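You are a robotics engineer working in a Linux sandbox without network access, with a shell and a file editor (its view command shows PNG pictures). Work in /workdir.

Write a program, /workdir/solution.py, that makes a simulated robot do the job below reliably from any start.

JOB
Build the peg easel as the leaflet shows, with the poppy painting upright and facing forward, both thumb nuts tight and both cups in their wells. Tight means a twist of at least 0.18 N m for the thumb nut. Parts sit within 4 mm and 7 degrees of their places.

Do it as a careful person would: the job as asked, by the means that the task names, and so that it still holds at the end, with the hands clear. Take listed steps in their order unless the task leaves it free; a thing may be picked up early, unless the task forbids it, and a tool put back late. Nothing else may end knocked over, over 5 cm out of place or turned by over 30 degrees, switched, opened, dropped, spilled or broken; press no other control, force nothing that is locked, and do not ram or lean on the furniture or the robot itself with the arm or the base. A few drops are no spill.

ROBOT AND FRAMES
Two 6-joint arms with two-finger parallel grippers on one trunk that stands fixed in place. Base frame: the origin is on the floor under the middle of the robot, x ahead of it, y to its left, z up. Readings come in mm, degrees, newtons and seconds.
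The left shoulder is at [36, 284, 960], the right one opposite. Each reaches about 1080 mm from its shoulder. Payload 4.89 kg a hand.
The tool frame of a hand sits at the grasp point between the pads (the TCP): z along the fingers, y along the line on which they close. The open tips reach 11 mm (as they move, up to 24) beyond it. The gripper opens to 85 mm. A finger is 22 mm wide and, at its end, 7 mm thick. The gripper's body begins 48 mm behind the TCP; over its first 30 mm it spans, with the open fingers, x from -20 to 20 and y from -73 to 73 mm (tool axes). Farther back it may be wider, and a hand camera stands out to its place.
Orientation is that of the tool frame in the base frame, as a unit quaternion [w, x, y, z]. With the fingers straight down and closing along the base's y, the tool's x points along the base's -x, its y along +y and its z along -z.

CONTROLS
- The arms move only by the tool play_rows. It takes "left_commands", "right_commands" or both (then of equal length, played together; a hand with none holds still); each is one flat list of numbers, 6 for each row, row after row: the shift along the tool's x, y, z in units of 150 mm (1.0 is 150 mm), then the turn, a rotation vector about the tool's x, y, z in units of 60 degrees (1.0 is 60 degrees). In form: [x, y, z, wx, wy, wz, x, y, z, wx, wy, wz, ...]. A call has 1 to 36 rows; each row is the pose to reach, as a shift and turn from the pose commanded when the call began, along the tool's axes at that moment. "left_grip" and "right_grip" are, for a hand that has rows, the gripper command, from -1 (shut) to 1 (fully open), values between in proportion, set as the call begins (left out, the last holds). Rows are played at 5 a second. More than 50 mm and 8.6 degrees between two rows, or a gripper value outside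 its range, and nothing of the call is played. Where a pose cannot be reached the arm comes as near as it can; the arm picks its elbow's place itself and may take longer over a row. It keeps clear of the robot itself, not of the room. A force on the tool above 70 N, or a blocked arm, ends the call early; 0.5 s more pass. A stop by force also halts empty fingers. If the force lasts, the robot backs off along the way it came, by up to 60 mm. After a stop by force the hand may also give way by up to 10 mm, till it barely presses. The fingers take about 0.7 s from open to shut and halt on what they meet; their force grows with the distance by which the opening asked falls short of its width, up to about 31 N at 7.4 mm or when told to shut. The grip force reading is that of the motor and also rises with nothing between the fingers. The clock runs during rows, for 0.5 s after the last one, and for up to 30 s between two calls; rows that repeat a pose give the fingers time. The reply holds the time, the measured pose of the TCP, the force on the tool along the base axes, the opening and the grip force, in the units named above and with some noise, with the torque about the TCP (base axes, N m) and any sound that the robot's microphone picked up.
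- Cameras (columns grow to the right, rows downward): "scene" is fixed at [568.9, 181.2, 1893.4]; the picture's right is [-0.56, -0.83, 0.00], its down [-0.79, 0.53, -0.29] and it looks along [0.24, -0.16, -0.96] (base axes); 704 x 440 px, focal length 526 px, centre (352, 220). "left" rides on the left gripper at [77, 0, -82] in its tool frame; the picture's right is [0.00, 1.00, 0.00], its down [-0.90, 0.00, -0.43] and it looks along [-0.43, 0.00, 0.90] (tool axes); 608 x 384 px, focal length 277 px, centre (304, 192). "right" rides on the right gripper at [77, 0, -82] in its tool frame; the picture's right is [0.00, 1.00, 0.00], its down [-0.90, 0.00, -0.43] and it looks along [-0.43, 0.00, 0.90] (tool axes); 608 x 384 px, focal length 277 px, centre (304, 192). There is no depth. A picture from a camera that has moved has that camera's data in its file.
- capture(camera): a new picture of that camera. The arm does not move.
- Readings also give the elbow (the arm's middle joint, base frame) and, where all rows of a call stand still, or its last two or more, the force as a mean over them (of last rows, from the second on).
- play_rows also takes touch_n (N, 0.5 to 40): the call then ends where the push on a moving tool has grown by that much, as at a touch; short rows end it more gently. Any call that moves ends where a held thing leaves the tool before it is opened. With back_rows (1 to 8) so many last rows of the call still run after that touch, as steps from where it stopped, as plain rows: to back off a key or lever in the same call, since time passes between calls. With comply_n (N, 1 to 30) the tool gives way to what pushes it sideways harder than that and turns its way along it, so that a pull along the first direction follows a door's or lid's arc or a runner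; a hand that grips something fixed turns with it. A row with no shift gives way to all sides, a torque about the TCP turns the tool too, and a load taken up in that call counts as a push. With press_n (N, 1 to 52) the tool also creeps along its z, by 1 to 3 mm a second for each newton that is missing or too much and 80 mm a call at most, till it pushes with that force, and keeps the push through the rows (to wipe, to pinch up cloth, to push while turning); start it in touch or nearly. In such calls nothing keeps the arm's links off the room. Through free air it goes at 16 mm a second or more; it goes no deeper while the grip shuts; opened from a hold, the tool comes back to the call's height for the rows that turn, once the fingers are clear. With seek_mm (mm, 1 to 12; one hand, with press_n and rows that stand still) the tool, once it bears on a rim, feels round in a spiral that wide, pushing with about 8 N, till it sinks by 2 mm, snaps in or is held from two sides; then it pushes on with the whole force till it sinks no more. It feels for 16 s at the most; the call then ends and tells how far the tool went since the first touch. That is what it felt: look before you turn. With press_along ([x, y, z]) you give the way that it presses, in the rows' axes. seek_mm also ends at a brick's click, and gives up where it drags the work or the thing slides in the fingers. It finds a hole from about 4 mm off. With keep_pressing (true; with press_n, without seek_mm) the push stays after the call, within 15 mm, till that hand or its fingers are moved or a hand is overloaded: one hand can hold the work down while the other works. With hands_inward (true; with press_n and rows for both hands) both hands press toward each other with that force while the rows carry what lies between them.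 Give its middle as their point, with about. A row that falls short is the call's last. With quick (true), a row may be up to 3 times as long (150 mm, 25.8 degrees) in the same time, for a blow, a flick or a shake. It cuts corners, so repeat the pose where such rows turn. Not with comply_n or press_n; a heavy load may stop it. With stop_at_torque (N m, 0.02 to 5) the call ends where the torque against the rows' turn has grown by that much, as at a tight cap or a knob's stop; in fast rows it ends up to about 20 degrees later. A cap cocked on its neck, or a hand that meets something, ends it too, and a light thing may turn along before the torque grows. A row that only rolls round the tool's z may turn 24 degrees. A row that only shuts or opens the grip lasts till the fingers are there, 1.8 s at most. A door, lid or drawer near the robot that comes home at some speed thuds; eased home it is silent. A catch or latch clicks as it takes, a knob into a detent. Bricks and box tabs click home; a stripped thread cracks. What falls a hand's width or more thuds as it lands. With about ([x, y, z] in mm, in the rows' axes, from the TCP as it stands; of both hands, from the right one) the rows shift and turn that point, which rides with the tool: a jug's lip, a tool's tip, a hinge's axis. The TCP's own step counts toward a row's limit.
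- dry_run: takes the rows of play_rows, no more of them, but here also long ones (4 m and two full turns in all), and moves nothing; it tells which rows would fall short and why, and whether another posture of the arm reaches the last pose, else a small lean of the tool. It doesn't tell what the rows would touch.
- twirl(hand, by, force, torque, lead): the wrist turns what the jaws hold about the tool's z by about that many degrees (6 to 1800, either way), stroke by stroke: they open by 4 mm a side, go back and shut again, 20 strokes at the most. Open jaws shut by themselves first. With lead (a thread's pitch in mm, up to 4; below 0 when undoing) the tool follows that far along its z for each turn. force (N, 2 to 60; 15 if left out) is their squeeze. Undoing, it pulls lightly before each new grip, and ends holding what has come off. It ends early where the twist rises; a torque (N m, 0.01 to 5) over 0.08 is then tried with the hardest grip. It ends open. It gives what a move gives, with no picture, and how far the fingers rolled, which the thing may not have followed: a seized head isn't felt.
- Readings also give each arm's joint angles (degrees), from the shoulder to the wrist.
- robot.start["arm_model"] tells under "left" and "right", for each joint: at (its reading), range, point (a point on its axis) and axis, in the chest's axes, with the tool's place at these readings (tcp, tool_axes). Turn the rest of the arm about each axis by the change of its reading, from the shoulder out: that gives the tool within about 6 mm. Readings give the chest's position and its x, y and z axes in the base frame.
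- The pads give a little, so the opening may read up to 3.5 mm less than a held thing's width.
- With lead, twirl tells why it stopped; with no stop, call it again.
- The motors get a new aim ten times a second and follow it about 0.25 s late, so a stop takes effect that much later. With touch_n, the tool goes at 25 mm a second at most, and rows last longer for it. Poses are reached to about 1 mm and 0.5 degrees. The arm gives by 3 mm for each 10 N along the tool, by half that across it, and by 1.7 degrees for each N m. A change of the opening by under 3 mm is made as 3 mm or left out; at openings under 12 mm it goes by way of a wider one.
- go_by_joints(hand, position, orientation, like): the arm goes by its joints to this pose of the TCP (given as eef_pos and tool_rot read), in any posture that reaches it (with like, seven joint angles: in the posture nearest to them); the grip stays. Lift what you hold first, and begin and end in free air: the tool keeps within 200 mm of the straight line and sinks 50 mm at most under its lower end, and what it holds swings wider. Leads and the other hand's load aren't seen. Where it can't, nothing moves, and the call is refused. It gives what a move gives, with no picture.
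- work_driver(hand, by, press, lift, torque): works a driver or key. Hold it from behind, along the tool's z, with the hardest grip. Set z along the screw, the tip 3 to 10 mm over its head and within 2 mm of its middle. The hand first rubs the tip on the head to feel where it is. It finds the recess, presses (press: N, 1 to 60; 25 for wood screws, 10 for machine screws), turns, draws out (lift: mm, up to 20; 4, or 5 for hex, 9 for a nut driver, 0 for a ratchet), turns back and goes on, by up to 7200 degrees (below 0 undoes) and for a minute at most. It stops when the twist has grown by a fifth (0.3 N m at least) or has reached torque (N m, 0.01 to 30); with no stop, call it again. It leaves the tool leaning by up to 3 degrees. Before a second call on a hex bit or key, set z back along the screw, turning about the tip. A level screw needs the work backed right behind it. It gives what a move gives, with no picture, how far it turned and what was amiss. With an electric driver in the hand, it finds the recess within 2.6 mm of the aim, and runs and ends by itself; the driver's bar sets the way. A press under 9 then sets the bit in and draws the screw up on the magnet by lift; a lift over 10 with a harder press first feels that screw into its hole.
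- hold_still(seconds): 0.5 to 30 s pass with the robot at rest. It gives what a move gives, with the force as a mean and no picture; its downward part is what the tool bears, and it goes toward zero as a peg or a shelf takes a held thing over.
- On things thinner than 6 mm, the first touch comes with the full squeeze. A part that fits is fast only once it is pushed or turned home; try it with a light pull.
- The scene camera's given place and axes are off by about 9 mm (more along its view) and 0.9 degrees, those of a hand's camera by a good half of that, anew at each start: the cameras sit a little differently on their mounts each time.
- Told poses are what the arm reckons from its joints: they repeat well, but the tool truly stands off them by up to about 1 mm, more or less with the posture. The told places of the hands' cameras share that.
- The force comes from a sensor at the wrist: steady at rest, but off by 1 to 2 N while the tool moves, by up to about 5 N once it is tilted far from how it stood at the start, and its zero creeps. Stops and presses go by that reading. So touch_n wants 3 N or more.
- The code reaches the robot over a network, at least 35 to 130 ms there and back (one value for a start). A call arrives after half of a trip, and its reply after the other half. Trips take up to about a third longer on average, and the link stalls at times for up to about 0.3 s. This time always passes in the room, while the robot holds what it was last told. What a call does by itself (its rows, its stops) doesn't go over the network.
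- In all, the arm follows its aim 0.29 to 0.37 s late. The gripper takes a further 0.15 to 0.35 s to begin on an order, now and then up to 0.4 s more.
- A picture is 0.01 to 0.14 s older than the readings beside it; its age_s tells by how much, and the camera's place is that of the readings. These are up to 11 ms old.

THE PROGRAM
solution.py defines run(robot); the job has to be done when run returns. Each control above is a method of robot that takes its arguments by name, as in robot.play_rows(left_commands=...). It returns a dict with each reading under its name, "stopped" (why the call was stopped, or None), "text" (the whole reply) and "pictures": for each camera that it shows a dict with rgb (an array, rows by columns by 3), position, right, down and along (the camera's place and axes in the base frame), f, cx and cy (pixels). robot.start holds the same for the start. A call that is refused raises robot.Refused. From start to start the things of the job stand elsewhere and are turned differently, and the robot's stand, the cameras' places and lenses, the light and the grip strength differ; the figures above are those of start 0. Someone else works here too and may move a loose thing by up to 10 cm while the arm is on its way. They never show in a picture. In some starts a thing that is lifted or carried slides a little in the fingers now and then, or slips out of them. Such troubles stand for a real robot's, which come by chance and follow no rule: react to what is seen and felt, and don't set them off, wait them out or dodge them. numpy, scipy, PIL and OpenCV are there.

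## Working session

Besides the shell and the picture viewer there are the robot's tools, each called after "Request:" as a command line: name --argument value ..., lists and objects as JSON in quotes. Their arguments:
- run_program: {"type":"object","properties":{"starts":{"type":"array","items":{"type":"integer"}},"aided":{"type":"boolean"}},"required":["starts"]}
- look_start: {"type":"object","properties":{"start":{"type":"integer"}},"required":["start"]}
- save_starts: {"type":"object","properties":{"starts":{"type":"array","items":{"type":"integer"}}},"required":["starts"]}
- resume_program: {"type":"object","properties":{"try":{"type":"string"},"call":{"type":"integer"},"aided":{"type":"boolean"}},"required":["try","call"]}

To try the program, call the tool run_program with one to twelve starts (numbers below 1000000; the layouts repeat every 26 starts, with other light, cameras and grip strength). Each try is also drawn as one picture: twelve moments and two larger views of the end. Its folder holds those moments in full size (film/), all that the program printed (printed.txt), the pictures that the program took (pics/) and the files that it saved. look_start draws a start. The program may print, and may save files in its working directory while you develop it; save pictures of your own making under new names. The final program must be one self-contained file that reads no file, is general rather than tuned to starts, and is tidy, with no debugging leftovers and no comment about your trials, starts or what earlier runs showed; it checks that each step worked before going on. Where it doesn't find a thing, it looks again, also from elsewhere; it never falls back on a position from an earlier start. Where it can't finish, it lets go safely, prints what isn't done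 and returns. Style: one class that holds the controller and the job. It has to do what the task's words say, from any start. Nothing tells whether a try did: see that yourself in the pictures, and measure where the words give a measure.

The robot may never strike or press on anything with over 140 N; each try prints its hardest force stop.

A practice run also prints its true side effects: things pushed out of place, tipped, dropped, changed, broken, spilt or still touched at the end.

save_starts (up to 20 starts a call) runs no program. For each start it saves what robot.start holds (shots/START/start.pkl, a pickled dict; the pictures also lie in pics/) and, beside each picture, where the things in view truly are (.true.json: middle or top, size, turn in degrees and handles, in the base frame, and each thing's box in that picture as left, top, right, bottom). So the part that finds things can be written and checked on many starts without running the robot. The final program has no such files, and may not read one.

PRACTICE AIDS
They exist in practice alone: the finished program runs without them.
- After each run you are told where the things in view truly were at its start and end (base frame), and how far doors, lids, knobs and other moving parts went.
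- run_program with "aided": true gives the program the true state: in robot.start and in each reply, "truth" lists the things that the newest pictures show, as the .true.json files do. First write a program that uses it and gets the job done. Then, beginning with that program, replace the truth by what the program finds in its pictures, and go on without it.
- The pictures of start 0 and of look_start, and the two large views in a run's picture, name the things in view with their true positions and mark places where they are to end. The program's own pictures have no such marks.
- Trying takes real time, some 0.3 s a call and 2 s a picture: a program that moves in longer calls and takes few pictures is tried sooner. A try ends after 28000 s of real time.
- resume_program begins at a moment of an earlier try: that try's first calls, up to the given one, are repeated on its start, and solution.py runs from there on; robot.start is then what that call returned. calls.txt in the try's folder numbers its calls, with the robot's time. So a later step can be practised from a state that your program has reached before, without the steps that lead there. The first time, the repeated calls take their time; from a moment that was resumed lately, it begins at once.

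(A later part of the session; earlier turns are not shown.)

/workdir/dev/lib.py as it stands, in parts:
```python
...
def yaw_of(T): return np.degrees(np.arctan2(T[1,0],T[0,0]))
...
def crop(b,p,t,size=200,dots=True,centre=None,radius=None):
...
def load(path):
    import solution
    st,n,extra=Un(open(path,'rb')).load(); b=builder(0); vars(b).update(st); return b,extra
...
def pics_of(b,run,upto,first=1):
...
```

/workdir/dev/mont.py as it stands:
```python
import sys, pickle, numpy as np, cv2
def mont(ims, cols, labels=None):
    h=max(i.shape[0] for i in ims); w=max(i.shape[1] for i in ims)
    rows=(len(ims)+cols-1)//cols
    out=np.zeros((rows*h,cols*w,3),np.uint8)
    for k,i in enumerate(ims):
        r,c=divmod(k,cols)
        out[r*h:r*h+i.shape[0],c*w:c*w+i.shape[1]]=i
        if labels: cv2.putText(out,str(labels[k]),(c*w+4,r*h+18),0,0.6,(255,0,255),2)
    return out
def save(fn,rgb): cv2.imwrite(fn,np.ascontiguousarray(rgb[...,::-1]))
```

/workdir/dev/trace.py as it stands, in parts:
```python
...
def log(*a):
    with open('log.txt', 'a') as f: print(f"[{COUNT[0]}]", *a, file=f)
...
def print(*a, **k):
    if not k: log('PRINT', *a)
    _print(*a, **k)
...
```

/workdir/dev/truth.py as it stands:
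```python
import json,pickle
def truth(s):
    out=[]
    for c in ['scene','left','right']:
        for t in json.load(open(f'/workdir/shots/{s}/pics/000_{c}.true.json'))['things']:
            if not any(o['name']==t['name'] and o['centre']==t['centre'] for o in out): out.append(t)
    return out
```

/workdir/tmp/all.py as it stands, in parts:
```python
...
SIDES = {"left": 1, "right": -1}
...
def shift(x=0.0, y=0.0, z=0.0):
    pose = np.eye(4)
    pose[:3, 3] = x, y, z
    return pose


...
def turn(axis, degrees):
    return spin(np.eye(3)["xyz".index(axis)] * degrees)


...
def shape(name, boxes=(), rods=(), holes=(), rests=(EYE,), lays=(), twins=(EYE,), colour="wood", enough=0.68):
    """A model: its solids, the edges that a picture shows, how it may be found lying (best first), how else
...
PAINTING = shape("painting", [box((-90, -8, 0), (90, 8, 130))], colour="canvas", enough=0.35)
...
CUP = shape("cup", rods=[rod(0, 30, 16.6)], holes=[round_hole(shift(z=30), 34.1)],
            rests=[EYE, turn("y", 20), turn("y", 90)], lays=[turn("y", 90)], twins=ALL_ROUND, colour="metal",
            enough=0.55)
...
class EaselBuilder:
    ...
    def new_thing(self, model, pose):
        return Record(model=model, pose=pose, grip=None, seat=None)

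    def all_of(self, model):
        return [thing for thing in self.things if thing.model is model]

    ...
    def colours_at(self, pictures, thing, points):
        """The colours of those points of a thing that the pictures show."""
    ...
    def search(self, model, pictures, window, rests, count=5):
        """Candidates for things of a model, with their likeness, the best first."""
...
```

```bash
cd /workdir; export OMP_NUM_THREADS=1 OPENBLAS_NUM_THREADS=1; cat > tmp/p1.py <<'EOF'
exec(open('/workdir/dev/lib.py').read())
ims=[]
for s in (1,2,3,4,5,6,7,8):
    f=glob.glob(f'runs/027_start{s}/c*_stock.pkl')[0]; b,_=load(f); n=int(f.split('/c')[-1][:4]); P=pics_of(b,f'027_start{s}',n)
    t=b.all_of(PAINTING)[0]; out=[]
    for y in (-8,8):
        meadow, sky = ([[x, y, z] for x in range(-75, 76, 15) for z in zs] for zs in ((25, 35), (90, 110)))
        m,k=(b.colours_at(P,t,np.array(p,float))@w for p,w in ((meadow,[0,1,-1.35]),(sky,[-1.04,0,1])))
        out.append(f'y{y}: meadow {(m>0).sum()}/{len(m)} sky {(k>0).sum()}/{len(k)}')
    print(s,round(yaw_of(t.pose)),out)
    if s in (2,3): ims+=[c for c in (crop(b,p,t,200,False) for p in P) if c is not None][:6]
cv2.imwrite('tmp/a.png',np.vstack([np.hstack((ims+[ims[0]*0]*12)[k:k+6]) for k in (0,6)])[...,::-1])
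EOF
python3 tmp/p1.py; python3 -c "
import cv2,numpy as np
a=cv2.imread('tmp/a.png'); b=cv2.imread('runs/027_start2/o0815_review.jpg'); b=cv2.resize(b,(1200,int(b.shape[0]*1200/b.shape[1])),interpolation=cv2.INTER_AREA); cv2.imwrite('tmp/a.png',np.vstack([a,b]))"
```

```text
1 -4 ['y-8: meadow 0/0 sky 0/0', 'y8: meadow 44/44 sky 22/22']
2 0 ['y-8: meadow 0/0 sky 0/0', 'y8: meadow 42/42 sky 22/22']
3 -180 ['y-8: meadow 32/32 sky 16/16', 'y8: meadow 0/22 sky 0/22']
4 -180 ['y-8: meadow 22/22 sky 8/9', 'y8: meadow 0/22 sky 0/22']
5 177 ['y-8: meadow 0/0 sky 0/0', 'y8: meadow 0/22 sky 0/22']
6 180 ['y-8: meadow 49/50 sky 19/19', 'y8: meadow 0/22 sky 0/22']
7 179 ['y-8: meadow 27/29 sky 14/14', 'y8: meadow 0/41 sky 21/32']
8 3 ['y-8: meadow 0/0 sky 0/0', 'y8: meadow 43/43 sky 36/38']
```

View /workdir/tmp/a.png

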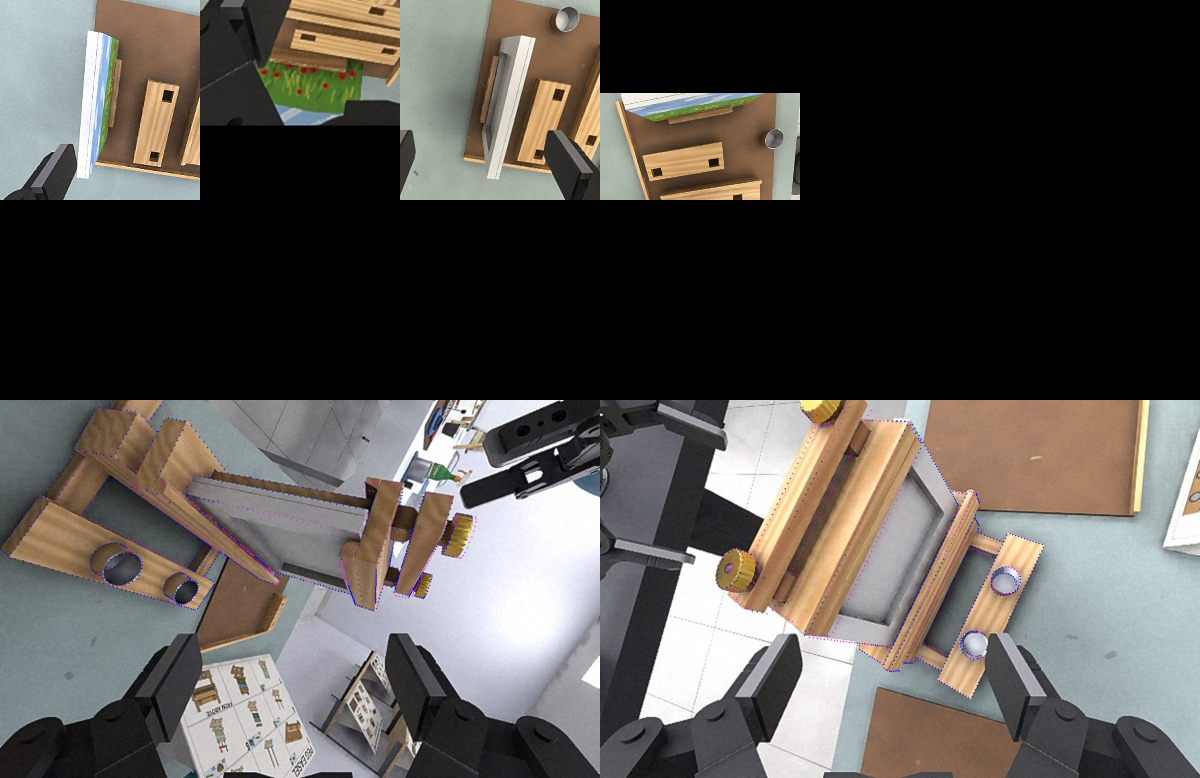

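```bash
cd /workdir; grep -nE "===|SETBACK|FIND|grasp|EXAM" runs/027_start5/log.txt | cut -c1-170 | head -30;  echo; sed -n '1,60p' runs/027_start6/log.txt | cut -c1-200 | head -32
```

```text
3:[30] === move base
5:[35] grasp right base cost 2.5 open 62 tip [  0.  -78.5  10. ] z [ 0.  0. -1.] x [1. 0. 0.] 
12:[54] === install upright t 119.7 real 176
14:[59] grasp left upright cost 1.9 open 34 tip [ 0.    2.1  62.91] z [ 0.    0.95 -0.31] x [ 0.   -0.31 -0.95] 
41:[102] EXAMINED upright like 0.73 height -2.8 miss [0.6] lean 0.5 not home
44:[102] grasp right upright cost 0.9 open 30 tip [ 0.    2.1  62.91] z [ 0.    0.95 -0.31] x [ 0.   -0.31 -0.95] 
51:[125] EXAMINED upright like 0.85 height 0.1 miss [0.6] lean 0.2 HOME
54:[125] === install upright t 251.1 real 328
56:[130] grasp left upright cost 1.8 open 34 tip [ 0.    2.1  62.91] z [ 0.    0.95 -0.31] x [ 0.   -0.31 -0.95] 
78:[169] EXAMINED upright like 0.83 height 0.5 miss [0.2] lean 0.4 HOME
81:[169] === install peg t 331.6 real 424
83:[176] grasp left peg cost 3.1 open 30 tip [0.  0.  3.5] z [ 0.  0. -1.] x [1. 0. 0.] 
105:[224] EXAMINED peg like 0.79 height 0.8 miss [0.9] lean 0.9 HOME
108:[224] === install peg t 432.9 real 542
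110:[231] grasp left peg cost 5.0 open 58 tip [ 5.    2.24 -4.  ] z [-0.34  0.94 -0.  ] x [0.94 0.34 0.  ] DETOUR
118:[259] grasp left peg cost 5.3 open 30 tip [0.31 0.   3.5 ] z [-0.82  0.   -0.57] x [-0.57  0.    0.82] 
139:[299] EXAMINED peg like 0.81 height 7.6 miss [0.3] lean 1.3 not home
145:[305] SETBACK in travel : the right arm was stopped: stopped in row 8 (right hand): the held thing left the tool; the commanded pose is now the measured one
148:[311] FIND AGAIN base [ 724.54 -100.79  769.28] yaw -89.5 tilt 0.2
152:[377] SETBACK in find_again : the base cannot be found
154:[382] FIND AGAIN base [ 720.33 -103.08  769.2 ] yaw -90.0 tilt 0.2
157:[455] SETBACK in find_again : the base cannot be found
159:[460] FIND AGAIN base [ 719.52 -105.37  769.32] yaw -89.3 tilt 0.2
162:[536] SETBACK in find_again : the base cannot be found
164:[541] FIND AGAIN base [ 719.28 -110.82  769.84] yaw -89.2 tilt 0.2
168:[617] SETBACK in find_again : the base cannot be found
170:[622] FIND AGAIN base [ 718.74 -121.21  770.69] yaw -89.0 tilt 0.2
173:[692] SETBACK in find_again : the base cannot be found
175:[697] FIND AGAIN base [ 718.97 -122.48  770.78] yaw -88.7 tilt 0.2
178:[771] SETBACK in find_again : the base cannot be found

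[0] survey; known []
[30] stock namespace(height=740.0, near=np.float64(610.7380410854889), far=np.float64(980.7380410854889)) [array([ 0.92,  2.14, -0.13, -0.34, -0.45, -0.34]), array([ 3.23,  2.66,  0.55,  0.14, -0.3 , 
[30] === move base
[35] inspect right base [866.91 -31.12 769.6 ] yaw 86.4 tilt 0.1 like 0.98 2
[35] grasp right base cost 2.5 open 52 tip [ 0.    8.36 25.66] z [ 0.   -0.21 -0.98] x [1. 0. 0.] 
[40]     r  {'touch_n': 6} pos [853.  -30.7 787.9] F [-0.4 -0.5  0.2] T [ 0.06 -0.04  0.03] gap 52.4  
[41]     r  {'right_grip': -1.0} pos [852.9 -30.7 787.6] F [-0.9  0.3  1.7] T [-0.14  0.37 -0.01] gap 38.0  
[46]     r  {'touch_n': 4} pos [741.4 -54.3 787.7] F [-0.4 -0.3 -1.8] T [ 0.09 -0.24 -0.03] gap 38.0 stopped in row 5 (right hand): TOUCH 
[53] inspect right base [728.24 -54.37 769.33] yaw -89.9 tilt 0.0 like 0.96 2
[53] review
[53] reviewed [False, False, False, False, False, False, False, False, False, False, False, False]
[53] === install upright t 115.6 real 166
[58] inspect left upright [813.57 204.52 752.5 ] yaw -90.1 tilt 90.3 like 0.89 2
[58] grasp left upright cost 1.9 open 34 tip [ 0.    2.1  62.91] z [ 0.    0.95 -0.31] x [ 0.   -0.31 -0.95] 
[66]     l  {'touch_n': 6} pos [753.1 205.5 786.8] F [0.1 0.  2. ] T [ 0.03 -0.03  0.01] gap 33.6 stopped in row 6 (left hand): TOUCH 
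[67] SETBACK in grasp : the fingers met something on their way to the upright
[67] PRINT Setback: the fingers met something on their way to the upright.
[72] inspect right base [728.24 -54.2  769.23] yaw -89.9 tilt 0.0 like 0.95 2
[72] === install upright t 155.8 real 200
[78] FIND AGAIN upright [818.14 203.7  754.96] yaw -90.3 tilt 89.8
[85]   found upright [791.44 182.88 755.31] yaw -90.4 tilt 90.2
[91] inspect left upright [792.32 182.76 754.11] yaw -90.4 tilt 90.1 like 0.81 2
[91] SETBACK in fetch : no grasp can take the upright
[91] PRINT Setback: no grasp can take the upright.
[98] inspect right base [728.21 -54.33 769.15] yaw -89.8 tilt 0.0 like 0.94 2
[98] === install upright t 212.7 real 248
[103] inspect left upright [813.54 148.82 753.73] yaw -90.1 tilt 90.3 like 0.9 2
[103] SETBACK in fetch : no grasp can take the upright
[103] PRINT Setback: no grasp can take the upright.
[110] inspect right base [728.11 -54.37 769.28] yaw -89.9 tilt 0.0 like 0.95 2
[110] === install upright t 242.8 real 274
[115] inspect left upright [813.16 148.74 753.29] yaw -90.1 tilt 90.4 like 0.91 2
```

```bash
cd /workdir; sed -n '118,147p' runs/027_start5/log.txt | cut -c1-230; sed -n '296,308p' runs/027_start5/calls.txt | cut -c1-200; ls runs/027_start5 runs/027_start5/film | tr '\n' ' '
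```

```text
[259] grasp left peg cost 5.3 open 30 tip [0.31 0.   3.5 ] z [-0.82  0.   -0.57] x [-0.57  0.    0.82] 
[265]     l  {'touch_n': 6} pos [718.8 164.8 775.3] F [-0.4 -0.3 -0.6] T [ 0.14 -0.04 -0.06] gap 29.6  
[266]     l  {'left_grip': -1.0} pos [718.7 164.6 775.3] F [-0.5 -0.3 -0.5] T [ 0.17 -0.05 -0.07] gap 15.9  
[268]   grip like 0.54 change [-0.11 -0.04 -0.09 -0.25  0.01 -0.39]
[271]   grip like 0.66 change [ 0.08 -0.18  0.09  0.14  0.04  0.03]
[276]   grip2 like 0.62 change [ 0.22  0.18 -0.46 -0.3  -0.33 -0.26]
[276]   fit base [ 0.01  0.   -0.02 -0.   -0.01 -0.  ] part [-0.1   0.02  0.12 -0.15  0.18 -0.21] like [0.94 0.92 0.66 0.49] tops [0.8 0.4 0.4] [-1.3  0.8 -0. ]
[281]   grip2 like 0.59 change [ 0.64 -0.34 -0.9   0.62 -0.66  0.6 ]
[281]   fit base [-0.  0. -0. -0.  0. -0.] part [ 0.05 -0.09 -0.1   0.2  -0.51  0.21] like [0.94 0.93 0.93 0.59 0.47 0.5 ] tops [0.9 0.3 0.4] [-0.4  0.7  0.3]
[285]   fit base [-0.19 -0.17 -0.27 -0.02 -0.02 -0.03] part [ 0.02 -0.   -0.01  0.09 -0.04  0.13] like [0.93 0.93 0.92 0.55 0.47 0.49] tops [1.5 0.4 0.1] [-0.2  0.7  0.4]
[285]   aligned [ 0.03  0.3  -0.04 -0.5  -0.14 -0.09]
[286]     l  {'touch_n': 5} pos [709.4 -34.1 844.6] F [1.  0.  0.9] T [-0.06  0.15 -0.04] gap 15.9  
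[286]   left 18.7
[288]   grip2 like 0.61 change [-0.1   0.08  0.13  0.   -0.91  0.08]
[288]   fit base [-0.01 -0.01 -0.07 -0.04 -0.02 -0.  ] part [ 0.05 -0.02 -0.14  0.08 -0.28  0.11] like [0.9  0.92 0.59 0.45] tops [-0.8  0.7 -0. ] [-0.6  1.1  0.2]
[288]   entered True 19.5
[289]     l  {'touch_n': 4} pos [721.2 -34.4 843.1] F [0.1 0.2 0.7] T [-0.01  0.02 -0.01] gap 15.9  
[289]   left 6.9
[291]   grip2 like 0.59 change [ 1.38 -0.14 -1.95  0.06 -0.14 -0.02]
[291]   fit base [-0.    0.01 -0.02  0.    0.    0.  ] part [-1.47  0.1   2.3  -0.08 -0.07 -0.04] like [0.85 0.93 0.65 0.17] tops [-0.3  1.  -0. ] [-0.7  1.3  0.3]
[299]   fit base [-0.14 -0.05 -0.11 -0.54 -0.06 -0.16] part [-0.49 -0.24  7.52 -0.2  -0.76  0.08] like [0.93 0.94 0.75 0.78] tops [-0.5  0.3  0.3] [-0.  0.  0.]
[299] EXAMINED peg like 0.81 height 7.6 miss [0.3] lean 1.3 not home
[299]     TRUE easel peg [743.0, -153.0, 816.0] 102.0 81 on mast [60.2 -4.7 56.4]
[299]     TRUE easel peg [736.0, -34.0, 817.0] -87.0 82 on mast [-58.8 -11.2  56.1]
[300]     r  {'right_grip': -1.0} pos [ 758.3 -151.5  899.2] F [-1.6  1.6 -0.4] T [-0.03  0.44 -0.33] gap 20.8  
[303]   SHORT right [ 677.4  -135.19  914.48] (np.float64(6.6212339935955855), np.float64(1.7072320748428171))
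[305]     r  {} pos [711.8 -87.1 875.1] F [-0.9 -0.4  1.2] T [-0.03 -0.04  0.02] gap 0.0 stopped in row 8 (right hand): the held thing left the tool 
[305] SETBACK in travel : the right arm was stopped: stopped in row 8 (right hand): the held thing left the tool; the commanded pose is now the measured one
[305] PRINT Setback: the right arm was stopped: stopped in row 8 (right hand): the held thing left the tool; the commanded pose is now the measured one.
[306]     r  {} pos [ 500.3 -470.3 1039.4] F [0.1 0.5 0.5] T [-0.07  0.   -0.02] gap 0.0  heard: thud, thud, thud, thud {'heard': 'thud, thud, thud, thud'}
296 578.1 s play_rows
297 578.3 s capture
298 582.5 s play_rows
299 582.6 s capture
300 585.4 s play_rows
301 590.4 s play_rows
302 593.0 s play_rows
303 595.6 s play_rows
304 596.7 s play_rows
305 598.9 s play_rows
306 603.1 s play_rows
307 606.7 s play_rows
308 608.7 s play_rows
runs/027_start5: c0030_move.pkl c0030_stock.pkl c0054_install.pkl c0125_install.pkl c0169_install.pkl c0224_install.pkl c0305_recover.pkl c0377_recover.pkl c0455_recover.pkl c0536_recover.pkl c0617_recover.pkl c0692_recover.pkl c0771_recover.pkl calls.txt film film.png log.txt o0035_inspect_base.jpg o0054_inspect_base.jpg o0054_review.jpg o0059_inspect_upright.jpg o0070_grip.jpg o0074_grip.jpg o0077_fit.jpg o0083_fit.jpg o0086_fit.jpg o0090_fit.jpg o0095_fit.jpg o0102_examine.jpg o0102_fit.jpg o0118_fit.jpg o0125_examine.jpg o0125_fit.jpg o0130_inspect_upright.jpg o0139_grip.jpg o0143_grip.jpg o0147_fit.jpg o0154_fit.jpg o0157_fit.jpg o0162_fit.jpg o0169_examine.jpg o0169_fit.jpg o0176_inspect_peg.jpg o0184_grip.jpg o0190_grip.jpg o0193_fit.jpg o0200_fit.jpg o0204_fit.jpg o0208_fit.jpg o0211_fit.jpg o0214_fit.jpg o0224_examine.jpg o0224_fit.jpg o0231_inspect_peg.jpg o0242_grip.jpg o0245_grip.jpg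 o0259_inspect_peg.jpg o0268_grip.jpg o0271_grip.jpg o0276_fit.jpg o0281_fit.jpg o0285_fit.jpg o0288_fit.jpg o0291_fit.jpg o0299_examine.jpg o0299_fit.jpg pics printed.txt solution.py  runs/027_start5/film: 00_0s.png 01_48s.png 02_107s.png 03_176s.png 04_251s.png 05_401s.png 06_554s.png 07_808s.png 08_946s.png 09_1176s.png 10_1377s.png 11_1688s.png 
```

```bash
cd /workdir; awk -F'[][]' '$2>=635 && $2<=745' runs/027_start8/log.txt | grep -v -E "pegs" | cut -c1-200; awk -F'[][]' '$2>=927 && $2<=965' runs/027_start8/log.txt | grep -v -E "pegs" | cut -c1-200
```

```text
[635]   fit base [ 0.05  0.14  0.43  0.07  0.02 -0.28] part [ 0.03 -0.21  0.7  -1.34 -0.65  0.01] like [0.92 0.89 0.87 0.86] tops [-0.5 -0.2 -0. ] [ 0.3 -0.3  0. ]
[635] EXAMINED nut like 0.89 height 0.6 miss [0.6] lean 2.7 HOME
[635]     TRUE thumb nut [813.0, 282.0, 751.0] 143.0 48 on mast [418.7  19.2  -5.4]
[635]     TRUE thumb nut [653.0, -171.0, 1017.0] 76.0 12 on mast [-60.2  -0.6 262.7]
[635] === install nut t 1218.4 real 1671
[642] inspect left nut [812.2  281.46 751.57] yaw 48.0 tilt 48.4 like 0.82 3
[642] grasp left nut cost 3.6 open 40 tip [-3.   0.   7.2] z [-0.42  0.   -0.91] x [ 0.91  0.   -0.42] DETOUR
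[647]     l  {'touch_n': 6} pos [810.2 293.1 771.2] F [-0.8 -0.1  0.2] T [ 0.05 -0.07  0.07] gap 40.5  
[648]     l  {'left_grip': -1.0} pos [810.2 293.1 771.1] F [-1.   0.1  0.3] T [ 0.04 -0.09  0.08] gap 25.5  
[650]   grip like 0.87 change [-0.46 -0.36 -0.33  0.    1.18  0.04]
[652]   grip like 0.85 change [-0.02 -0.09  0.02 -0.1  -0.14  0.05]
[654]     l  {'touch_n': 4} pos [698.3 316.1 768.9] F [-0.2 -1.5 -0.6] T [ 0.2  -0.07  0.09] gap 25.5 stopped in row 5 (left hand): TOUCH 
[664] inspect left nut [706.05 315.82 746.83] yaw 164.0 tilt 0.3 like 0.82 3
[664] grasp left nut cost 1.9 open 40 tip [0. 0. 3.] z [ 0.  0. -1.] x [-1.  0. -0.] 
[670]     l  {'touch_n': 6} pos [707.2 315.7 766.5] F [ 0.5 -0.7  1. ] T [0.1  0.09 0.01] gap 39.6  
[671]     l  {'left_grip': -1.0} pos [707.2 315.7 766.4] F [ 0.3 -0.7  0.7] T [0.09 0.07 0.  ] gap 26.1  
[673]   grip like 0.85 change [-0.19 -0.16 -0.1   0.08  2.37 -0.  ]
[676]     l  {} pos [ 690.2  -17.4 1051.7] F [ 0.3 -1.2  0.2] T [0.18 0.08 0.03] gap 0.0 stopped in row 11 (left hand): the held thing left the tool heard: thud {'heard': 'thud'}
[676] SETBACK in travel : the left arm was stopped: stopped in row 11 (left hand): the held thing left the tool; the commanded pose is now the measured one
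[676] PRINT Setback: the left arm was stopped: stopped in row 11 (left hand): the held thing left the tool; the commanded pose is now the measured one.
[688] inspect right base [ 728.88 -129.08  769.47] yaw 74.9 tilt 0.0 like 0.92 2
[688] FIND AGAIN nut [693.5  -18.76 747.  ] yaw 0.0 tilt 0.0
[695]   found nut [654.22 132.45 750.94] yaw -138.5 tilt 132.5
[695] === install nut t 1339.0 real 1789
[705] inspect left nut [655.38 134.95 748.52] yaw 173.2 tilt 33.0 like 0.73 3
[705] grasp left nut cost 3.5 open 40 tip [-3.   0.   7.2] z [-0.42  0.   -0.91] x [-0.91  0.    0.42] DETOUR
[714]     l  {'touch_n': 6} pos [650.8 134.4 770.5] F [-0.4 -1.4  0.7] T [ 0.19 -0.03  0.02] gap 39.9  
[715]     l  {'left_grip': -1.0} pos [650.7 134.4 770.6] F [-0.4 -0.9  0.9] T [ 0.16 -0.03  0.02] gap 25.5  
[717]   grip like 0.74 change [-0.37  0.32 -0.29 -0.15 -1.6  -0.04]
[718]     l  {} pos [705.7  96.5 815. ] F [-0.8  0.4  1.3] T [ 0.05 -0.07  0.07] gap 0.0 stopped in row 20 (left hand): the held thing left the tool 
[718] SETBACK in travel : the left arm was stopped: stopped in row 20 (left hand): the held thing left the tool; the commanded pose is now the measured one
[718] PRINT Setback: the left arm was stopped: stopped in row 20 (left hand): the held thing left the tool; the commanded pose is now the measured one.
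[729] inspect right base [ 728.8  -128.99  769.55] yaw 74.8 tilt 0.0 like 0.93 2
[729] FIND AGAIN nut [705.53  89.68 747.  ] yaw 0.0 tilt 0.0
[736]   found nut [704.04  88.99 753.28] yaw -177.3 tilt 174.4
[736] === install nut t 1425.8 real 1865
[927]   fit base [0.11 0.25 0.4  0.2  0.08 0.06] part [ 0.02 -0.11  0.26  0.09 -0.    0.  ] like [0.93 0.85 0.74 0.73] tops [0. 0. 0.] [-0.  0.  0.]
[927] EXAMINED cup like 0.77 height 0.3 miss [0.1] lean 0.0 HOME
[927]     TRUE dipper cup [702.0, 160.0, 761.0] -84.0 0 on mast [271.5  92.7  20.4]
[927]     TRUE dipper cup [792.0, -193.0, 775.0] -102.0 0 on mast [-44.9 -86.9  -3. ]
[927] === install cup t 1897.9 real 2566
[937] inspect right cup [702.88 160.17 761.02] yaw 92.6 tilt 0.5 like 0.87 3
[937] grasp right cup cost 4.2 open 48 tip [-2.74  0.   16.74] z [-0.34  0.   -0.94] x [-0.94  0.    0.34] 
[946]     r  {'touch_n': 6} pos [698.7 163.8 784.8] F [ 0.2 -0.4  1.5] T [0.09 0.08 0.05] gap 48.3  
[947]     r  {'right_grip': -1.0} pos [698.7 163.7 784.8] F [ 0.1 -0.5  1.6] T [0.12 0.08 0.07] gap 33.6  
[949]   grip like 0.78 change [-0.09 -0.2  -0.03 -0.18 -0.69 -0.08]
[950]     r  {} pos [735.7 119.8 886. ] F [-0.4  0.1  0.4] T [ 0.   -0.06  0.03] gap 0.0 stopped in row 9 (right hand): the held thing left the tool 
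[950] SETBACK in travel : the right arm was stopped: stopped in row 9 (right hand): the held thing left the tool; the commanded pose is now the measured one
[950] PRINT Setback: the right arm was stopped: stopped in row 9 (right hand): the held thing left the tool; the commanded pose is now the measured one.
[963] inspect right base [ 728.8  -128.88  769.67] yaw 74.5 tilt 0.2 like 0.91 2
[963] FIND AGAIN cup [738.55 118.88 755.  ] yaw 0.0 tilt 0.0
```

```bash
cd /workdir; export OMP_NUM_THREADS=1 OPENBLAS_NUM_THREADS=1; cat > tmp/p2.py <<'EOF'
exec(open('/workdir/dev/lib.py').read())
b,_=load('runs/027_start8/c0950_recover.pkl'); b.held={s:None for s in SIDES}
P=pics_of(b,'027_start8',1033,955); t=b.new_thing(CUP,shift(755,98,763)@turn('y',90)@shift(z=-15))
ims=[c for c in (crop(b,p,t,200,False,radius=45) for p in P) if c is not None]
print(len(P),len(ims))
cv2.imwrite('tmp/a.png',np.vstack([np.hstack((ims+[ims[0]*0]*18)[k:k+6]) for k in (0,6,12)])[...,::-1])
EOF
python3 tmp/p2.py
```

```text
19 9
```

View /workdir/tmp/a.png

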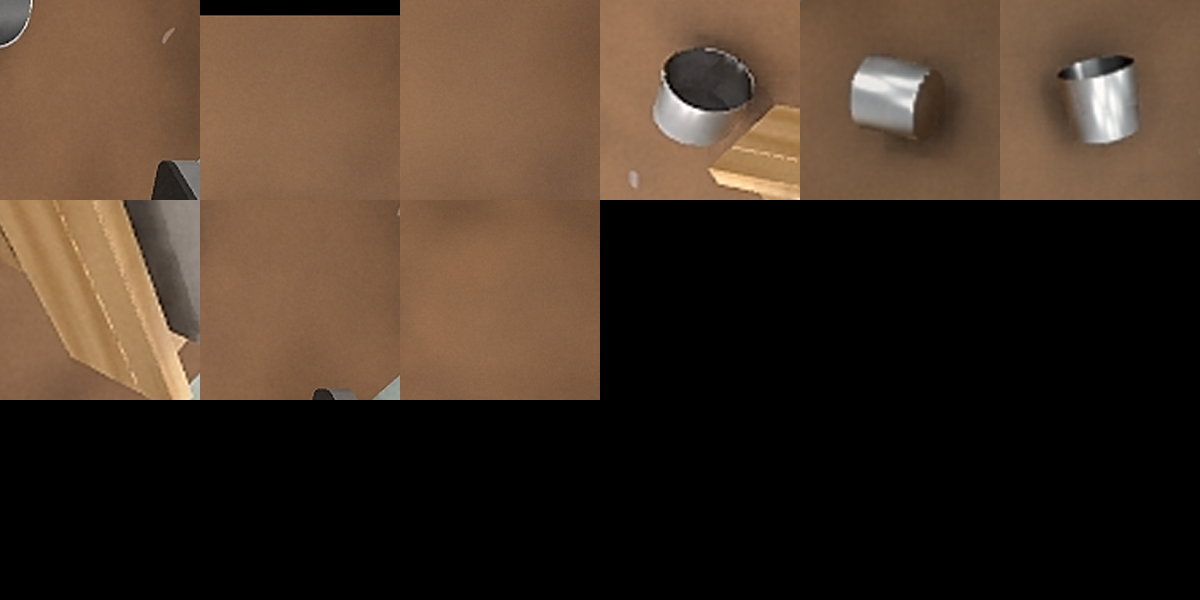

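```bash
cd /workdir; export OMP_NUM_THREADS=1 OPENBLAS_NUM_THREADS=1; cat > tmp/p2.py <<'EOF'
exec(open('/workdir/dev/lib.py').read())
b,_=load('runs/027_start8/c0950_recover.pkl'); b.held={s:None for s in SIDES}
P=pics_of(b,'027_start8',1110,955); t=b.new_thing(CUP,shift(735,98,763)@turn('y',90)@shift(z=-15))
ims=[]
for p in P:
    c=crop(b,p,t,200,False,radius=130)
    if c is not None: cv2.putText(c,f'{p.n} {p.side[0]}',(3,14),0,.5,(255,255,0),1); ims.append(c)
print(len(P),len(ims))
cv2.imwrite('tmp/a.png',np.vstack([np.hstack((ims+[ims[0]*0]*18)[k:k+6]) for k in (0,6,12)])[...,::-1])
EOF
python3 tmp/p2.py; awk -F'[][]' '$2>=963 && $2<=1045' runs/027_start8/log.txt | grep -v -E "pegs" | cut -c1-200
```

```text
47 26
[963] inspect right base [ 728.8  -128.88  769.67] yaw 74.5 tilt 0.2 like 0.91 2
[963] FIND AGAIN cup [738.55 118.88 755.  ] yaw 0.0 tilt 0.0
[969] survey; known ['base', 'parts board', 'parts board', 'ledge', 'holder', 'painting', 'upright', 'upright', 'rail', 'cup', 'cup', 'nut', 'nut', 'peg', 'peg', 'peg block', 'rack']
[1002] survey; known ['base', 'parts board', 'parts board', 'ledge', 'holder', 'painting', 'upright', 'upright', 'rail', 'cup', 'cup', 'nut', 'nut', 'peg', 'peg', 'peg block', 'rack']
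[1033] SETBACK in find_again : the cup cannot be found
[1033] PRINT Setback: the cup cannot be found.
[1041] inspect right base [ 728.67 -129.    769.72] yaw 74.5 tilt 0.1 like 0.91 2
[1041] FIND AGAIN cup [738.55 118.88 755.  ] yaw 0.0 tilt 0.0
```

View /workdir/tmp/a.png

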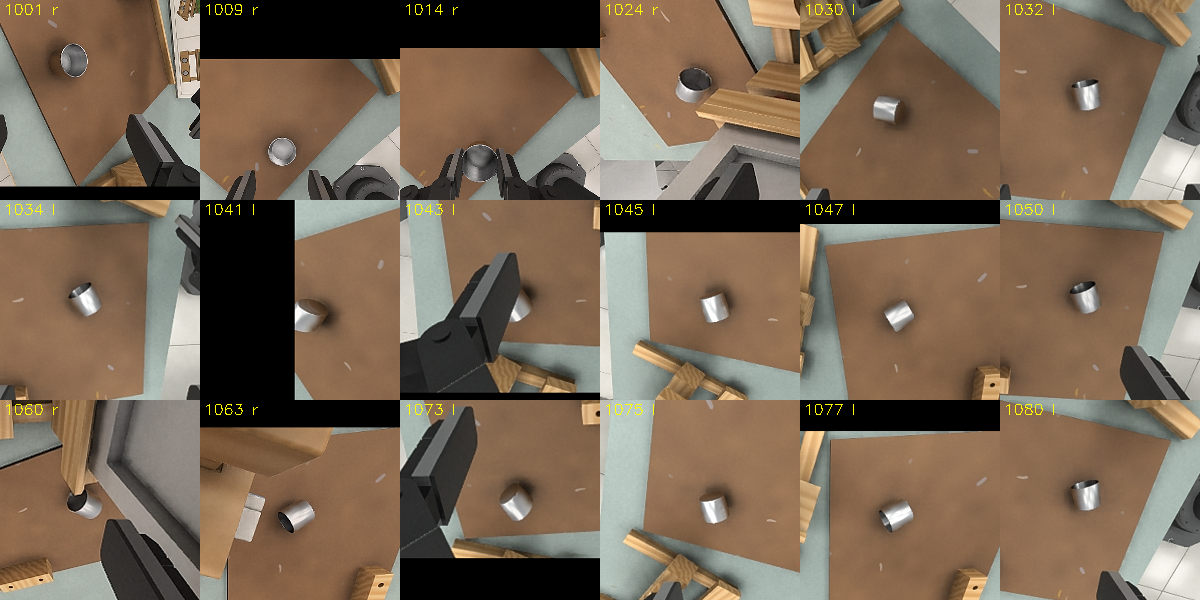

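```bash
cd /workdir; python3 - <<'EOF'
import re
for s in (1,2,3,4,5,7,8):
    cur=None; out=[]
    for l in open(f'runs/027_start{s}/log.txt'):
        if '=== install' in l: cur=l.split()[3]
        m=re.search(r'\[(\d+)\]\s+(grip2?) like ([\d.]+) change \[(.*)\]',l)
        if m:
            v=[float(x) for x in m[4].split()]
            if max(map(abs,v[:3]))>2.5 or max(map(abs,v[3:]))>3.5 or float(m[3])<.45: out.append(f'  {m[1]} {cur} {m[2]} {m[3]} {[round(x,1) for x in v]}')
    print(s); print('\n'.join(out))
EOF
for s in 1 2 3 4 7 8; do echo "--- $s"; grep -E "=== install|entered|EXAMINED|tightened" runs/027_start$s/log.txt | awk '/===/{printf "\n%s:", $4} /entered/{printf " %s", $3=="True"?"in":"MISS"} /EXAM/{printf " h%s", $7} /tight/{printf " tight=%s",$3}' | tr '\n' ';'; echo; echo -n "dabs: "; awk '/=== install (nut|cup)/{if(n)printf "%d ",c; c=0;n=1} /touch_n.: 4/{c++} END{print c}' runs/027_start$s/log.txt; done
```

```text
1
  510 painting grip2 0.02 [1.1, 0.0, -1.8, -0.1, -0.5, -0.0]
  517 painting grip2 0.02 [-1.6, 0.1, -0.3, -0.1, 0.0, -0.2]
  646 nut grip 0.84 [-0.3, 0.0, -0.2, -0.1, 3.6, 0.0]
2
  395 painting grip 0.86 [0.2, -0.6, 2.6, -0.1, 2.2, 0.3]
  404 painting grip2 0.03 [0.1, 0.2, -2.3, -0.1, -3.2, -0.4]
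  411 painting grip2 0.02 [0.1, -0.0, 0.7, -0.5, 6.1, 0.8]
  426 painting grip2 0.6 [0.4, -0.3, 3.6, -0.7, 0.0, -0.0]
  552 nut grip2 0.69 [0.7, -0.1, -0.5, -0.2, -4.4, -0.0]
3
  426 painting grip 0.86 [1.4, 0.5, 2.9, 0.1, 1.4, -0.2]
  481 holder grip2 0.69 [3.6, -0.7, -1.8, 1.5, -0.1, 0.0]
  487 holder grip2 0.78 [-2.8, -0.1, -0.4, -0.3, 0.1, -0.1]
  686 nut grip 0.86 [-0.3, 0.1, -0.2, 0.0, 3.6, -0.0]
4
  560 nut grip 0.85 [-0.1, 0.1, -0.0, -0.0, 4.3, 0.0]
  658 nut grip2 0.76 [0.1, -0.1, 0.1, -0.1, -5.6, -0.0]
5

7
  185 peg grip2 0.55 [-0.0, -0.1, -0.4, 0.0, -3.8, -0.0]
  641 nut grip 0.77 [0.1, -0.5, 0.1, 0.0, 3.9, -0.0]
  649 nut grip2 0.71 [-0.7, 0.2, 1.0, -0.2, -6.0, -0.0]
  655 nut grip2 0.66 [0.3, -0.1, -0.1, -0.3, -4.6, 0.0]
  792 cup grip 0.31 [-1.4, -0.1, -1.2, 0.1, -0.2, -0.0]
  796 cup grip 0.33 [0.1, -0.1, 0.1, 0.1, -2.3, -0.0]
8
  310 peg grip2 0.75 [0.6, 0.2, -0.0, -0.7, -4.3, 0.0]
  426 painting grip2 0.02 [1.0, 0.0, -2.0, -0.0, -1.6, -0.0]
  433 painting grip2 0.02 [-1.3, -0.1, 0.2, 0.1, -0.2, 0.0]
--- 1
;upright: in h-0.3;upright: MISS in h0.5;peg: in h8.5 h5.7 h3.8 h0.5;peg: in h8.1 h4.9 h3.7 h0.8;ledge: in h0.7;painting: in h-0.3;holder: in h-0.3;rail: in h-0.0;nut: in h6.3 tight=True h0.9;nut: in h6.2 tight=True h-0.3;cup: in h0.3;cup: in h0.4 h h-0.0 h0.5
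dabs: 2 2 1 4
--- 2
;upright: in h-0.5;upright: in h0.5;peg: in h7.2 h0.5;peg: in h9.6 h4.7 h0.6;ledge: in h0.2;painting: in h-0.4;holder: in h-0.4;rail: in h0.2;nut: in h6.4 tight=True h1.1;nut: in h5.0 tight=True h-0.4;cup: in h0.6;cup: in h0.1 h
dabs: 1 1 1 1
--- 3
;upright: in h0.8;upright: in h0.4;peg: in h7.2 h1.4;peg: in h8.5 h2.9 h0.4;ledge: in h0.1;painting: in h-0.1;holder: in h-0.5;rail: in h-0.1;nut: in h6.5 tight=True h0.5;nut: in h6.8 tight=True h1.4;cup: in h0.4;cup: in h0.4
dabs: 1 4 1 1
--- 4
;upright: in h-0.6;upright: in h0.1;peg: in h8.3 h6.6 h6.1 h4.2 h0.8;peg: in h7.8 h1.2;ledge: in h0.0;painting: in h-0.3;holder: in h-0.7;rail: in h0.0;nut: in h6.6 tight=True h-0.5;nut: in h5.5 tight=True h-0.3;cup: in h0.3;cup: in h0.1 h0.4
dabs: 1 1 1 1
--- 7
;upright: in h-1.6;upright: in h0.4;peg: in h3.3 h0.2;peg: in h8.0 h5.0 h0.5;ledge: in h0.2;painting: in h0.3;holder: in h0.4;rail: in h-0.1;nut: in h6.6 tight=True h-0.0;nut: in h7.4 tight=True h0.6;cup: in h0.2;cup: in h0.3 h-0.2
dabs: 1 2 1 16
--- 8
;upright: in h-0.3;upright: MISS in h0.6;peg: in h3.4 h0.7;peg: in h0.4;ledge: in h0.0;painting: in h-0.1;holder: in h-0.1;rail: in h-0.7;nut: in h6.9 tight=True h0.6;nut:;nut:;nut: in h6.6 tight=True h-0.1;cup: in h0.3;cup:
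dabs: 1 1 0 3 1 0
```

```bash
cd /workdir; for s in 1 2 3 4 7 8; do echo "--- $s"; python3 - <<EOF
import re
last={}; out=[]
for l in open('runs/027_start$s/log.txt'):
    if '=== install' in l or 'tightened' in l or 'END' in l: out.append((l.split()[3] if '===' in l else l.split()[1], dict(last)))
    m=re.search(r'pegs [\d.]+ (.*)',l)
    if m:
        for p in eval(m[1]):
            if abs(abs(p[0])-60)<8 and abs(p[2]-56)<6: last['+' if p[0]>0 else '-']=p[1]
print([(a,b) for a,b in out if b])
EOF
done; awk -F'[][]' '$2>=134 && $2<=244' runs/027_start4/log.txt | grep -E "touch_n|EXAM|TRUE|left " | cut -c1-190 | tail -24
```

```text
--- 1
[('tightened', {'+': -4.5, '-': -4.7}), ('nut', {'+': -4.9, '-': -4.1}), ('tightened', {'+': -4.4, '-': -4.0}), ('cup', {'+': -4.8, '-': -4.4}), ('cup', {'+': -3.8, '-': -3.7}), ('END', {'+': -7.7, '-': -7.6})]
--- 2
[('tightened', {'-': -4.6, '+': -5.0}), ('nut', {'-': -3.2, '+': -3.8}), ('tightened', {'-': -4.5, '+': -5.1}), ('cup', {'-': -4.6, '+': -5.0}), ('cup', {'-': -3.6, '+': -4.2}), ('END', {'-': -4.9, '+': -5.7})]
--- 3
[('tightened', {'-': -3.7, '+': -5.0}), ('nut', {'-': -4.9, '+': -5.1}), ('tightened', {'-': -4.5, '+': -4.6}), ('cup', {'-': -3.9, '+': -3.8}), ('cup', {'-': -3.4, '+': -4.0}), ('END', {'-': -4.3, '+': -5.0})]
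--- 4
[('tightened', {'-': -5.9, '+': -6.6}), ('nut', {'-': -3.7, '+': -3.1}), ('tightened', {'-': -3.6, '+': -3.4}), ('cup', {'-': -4.3, '+': -4.0}), ('cup', {'-': -3.6, '+': -3.8}), ('END', {'-': -3.5, '+': -3.4})]
--- 7
[('tightened', {'-': -2.8, '+': -2.6}), ('nut', {'-': -3.3, '+': -2.9}), ('tightened', {'-': -2.5, '+': -1.6}), ('cup', {'-': -3.2, '+': -3.1}), ('cup', {'-': -2.7, '+': -4.3}), ('END', {'-': -3.3, '+': -3.9})]
--- 8
[('tightened', {'-': -4.3, '+': -3.7}), ('nut', {'-': -4.5, '+': -5.0}), ('nut', {'-': -4.0, '+': -3.9}), ('nut', {'-': -4.1, '+': -3.9}), ('tightened', {'-': -4.5, '+': -3.6}), ('cup', {'-': -3.6, '+': -4.8}), ('cup', {'-': -3.7, '+': -3.8}), ('END', {'-': -3.7, '+': -3.6})]
[145]     l  {'touch_n': 6} pos [772.3 305.  773. ] F [-0.2 -1.1  1.6] T [-0.02 -0.05 -0.12] gap 30.4  
[173]     l  {'touch_n': 5} pos [757.2 -67.3 842.5] F [-0.1 -0.1  1.4] T [-0.01  0.07 -0.03] gap 15.8  
[173]   left 19.3
[176]     l  {'touch_n': 4} pos [767.9 -67.5 840.2] F [ 0.6 -0.3  1.7] T [ 0.01  0.11 -0.03] gap 15.8  
[176]   left 8.5
[188] EXAMINED peg like 0.73 height 8.3 miss [0.2] lean 2.2 not home
[188]     TRUE easel peg [741.0, 453.0, 748.0] 112.0 90 on mast [-461.4  -41.1  -20.2]
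[188]     TRUE easel peg [784.0, -67.0, 817.0] -88.0 81 on mast [ 58.7 -12.4  55.6]
[194]     r  {'touch_n': 4} pos [742.9 -68.6 834.1] F [ 2.6  1.9 -1.9] T [-0.19  0.05 -0.22] gap 0.0 stopped in row 11 (right hand): TOUCH 
[201] EXAMINED peg like 0.85 height 6.6 miss [0.5] lean 1.5 not home
[201]     TRUE easel peg [741.0, 453.0, 748.0] 112.0 90 on mast [-462.  -35.  -20.]
[201]     TRUE easel peg [791.0, -68.0, 817.0] -88.0 81 on mast [ 59.9 -10.   55.4]
[208]     r  {'touch_n': 4} pos [748.  -69.5 833. ] F [ 3.7  2.  -1.4] T [-0.18  0.16 -0.25] gap 0.0 stopped in row 11 (right hand): TOUCH 
[216] EXAMINED peg like 0.83 height 6.1 miss [0.3] lean 1.5 not home
[216]     TRUE easel peg [741.0, 453.0, 748.0] 112.0 90 on mast [-463.   -32.   -18.8]
[216]     TRUE easel peg [796.0, -68.0, 816.0] -87.0 81 on mast [59.6 -9.2 55.2]
[223]     r  {'touch_n': 4} pos [753.8 -69.8 832.7] F [ 3.2  1.6 -1.5] T [-0.16  0.14 -0.17] gap 0.0 stopped in row 11 (right hand): TOUCH 
[231] EXAMINED peg like 0.8 height 4.2 miss [0.9] lean 3.4 not home
[231]     TRUE easel peg [741.0, 453.0, 748.0] 112.0 90 on mast [-463.8  -28.3  -18.3]
[231]     TRUE easel peg [801.0, -67.0, 816.0] -86.0 81 on mast [58.5 -8.1 55.3]
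[236]     r  {'touch_n': 4} pos [759.3 -70.9 831.5] F [ 3.3  1.4 -1.2] T [-0.15  0.17 -0.14] gap 0.0 stopped in row 11 (right hand): TOUCH 
[244] EXAMINED peg like 0.79 height 0.8 miss [1.] lean 2.8 HOME
[244]     TRUE easel peg [741.0, 453.0, 748.0] 112.0 90 on mast [-463.7  -28.   -18. ]
[244]     TRUE easel peg [806.0, -67.0, 816.0] -86.0 81 on mast [58.9 -4.2 56.1]
```

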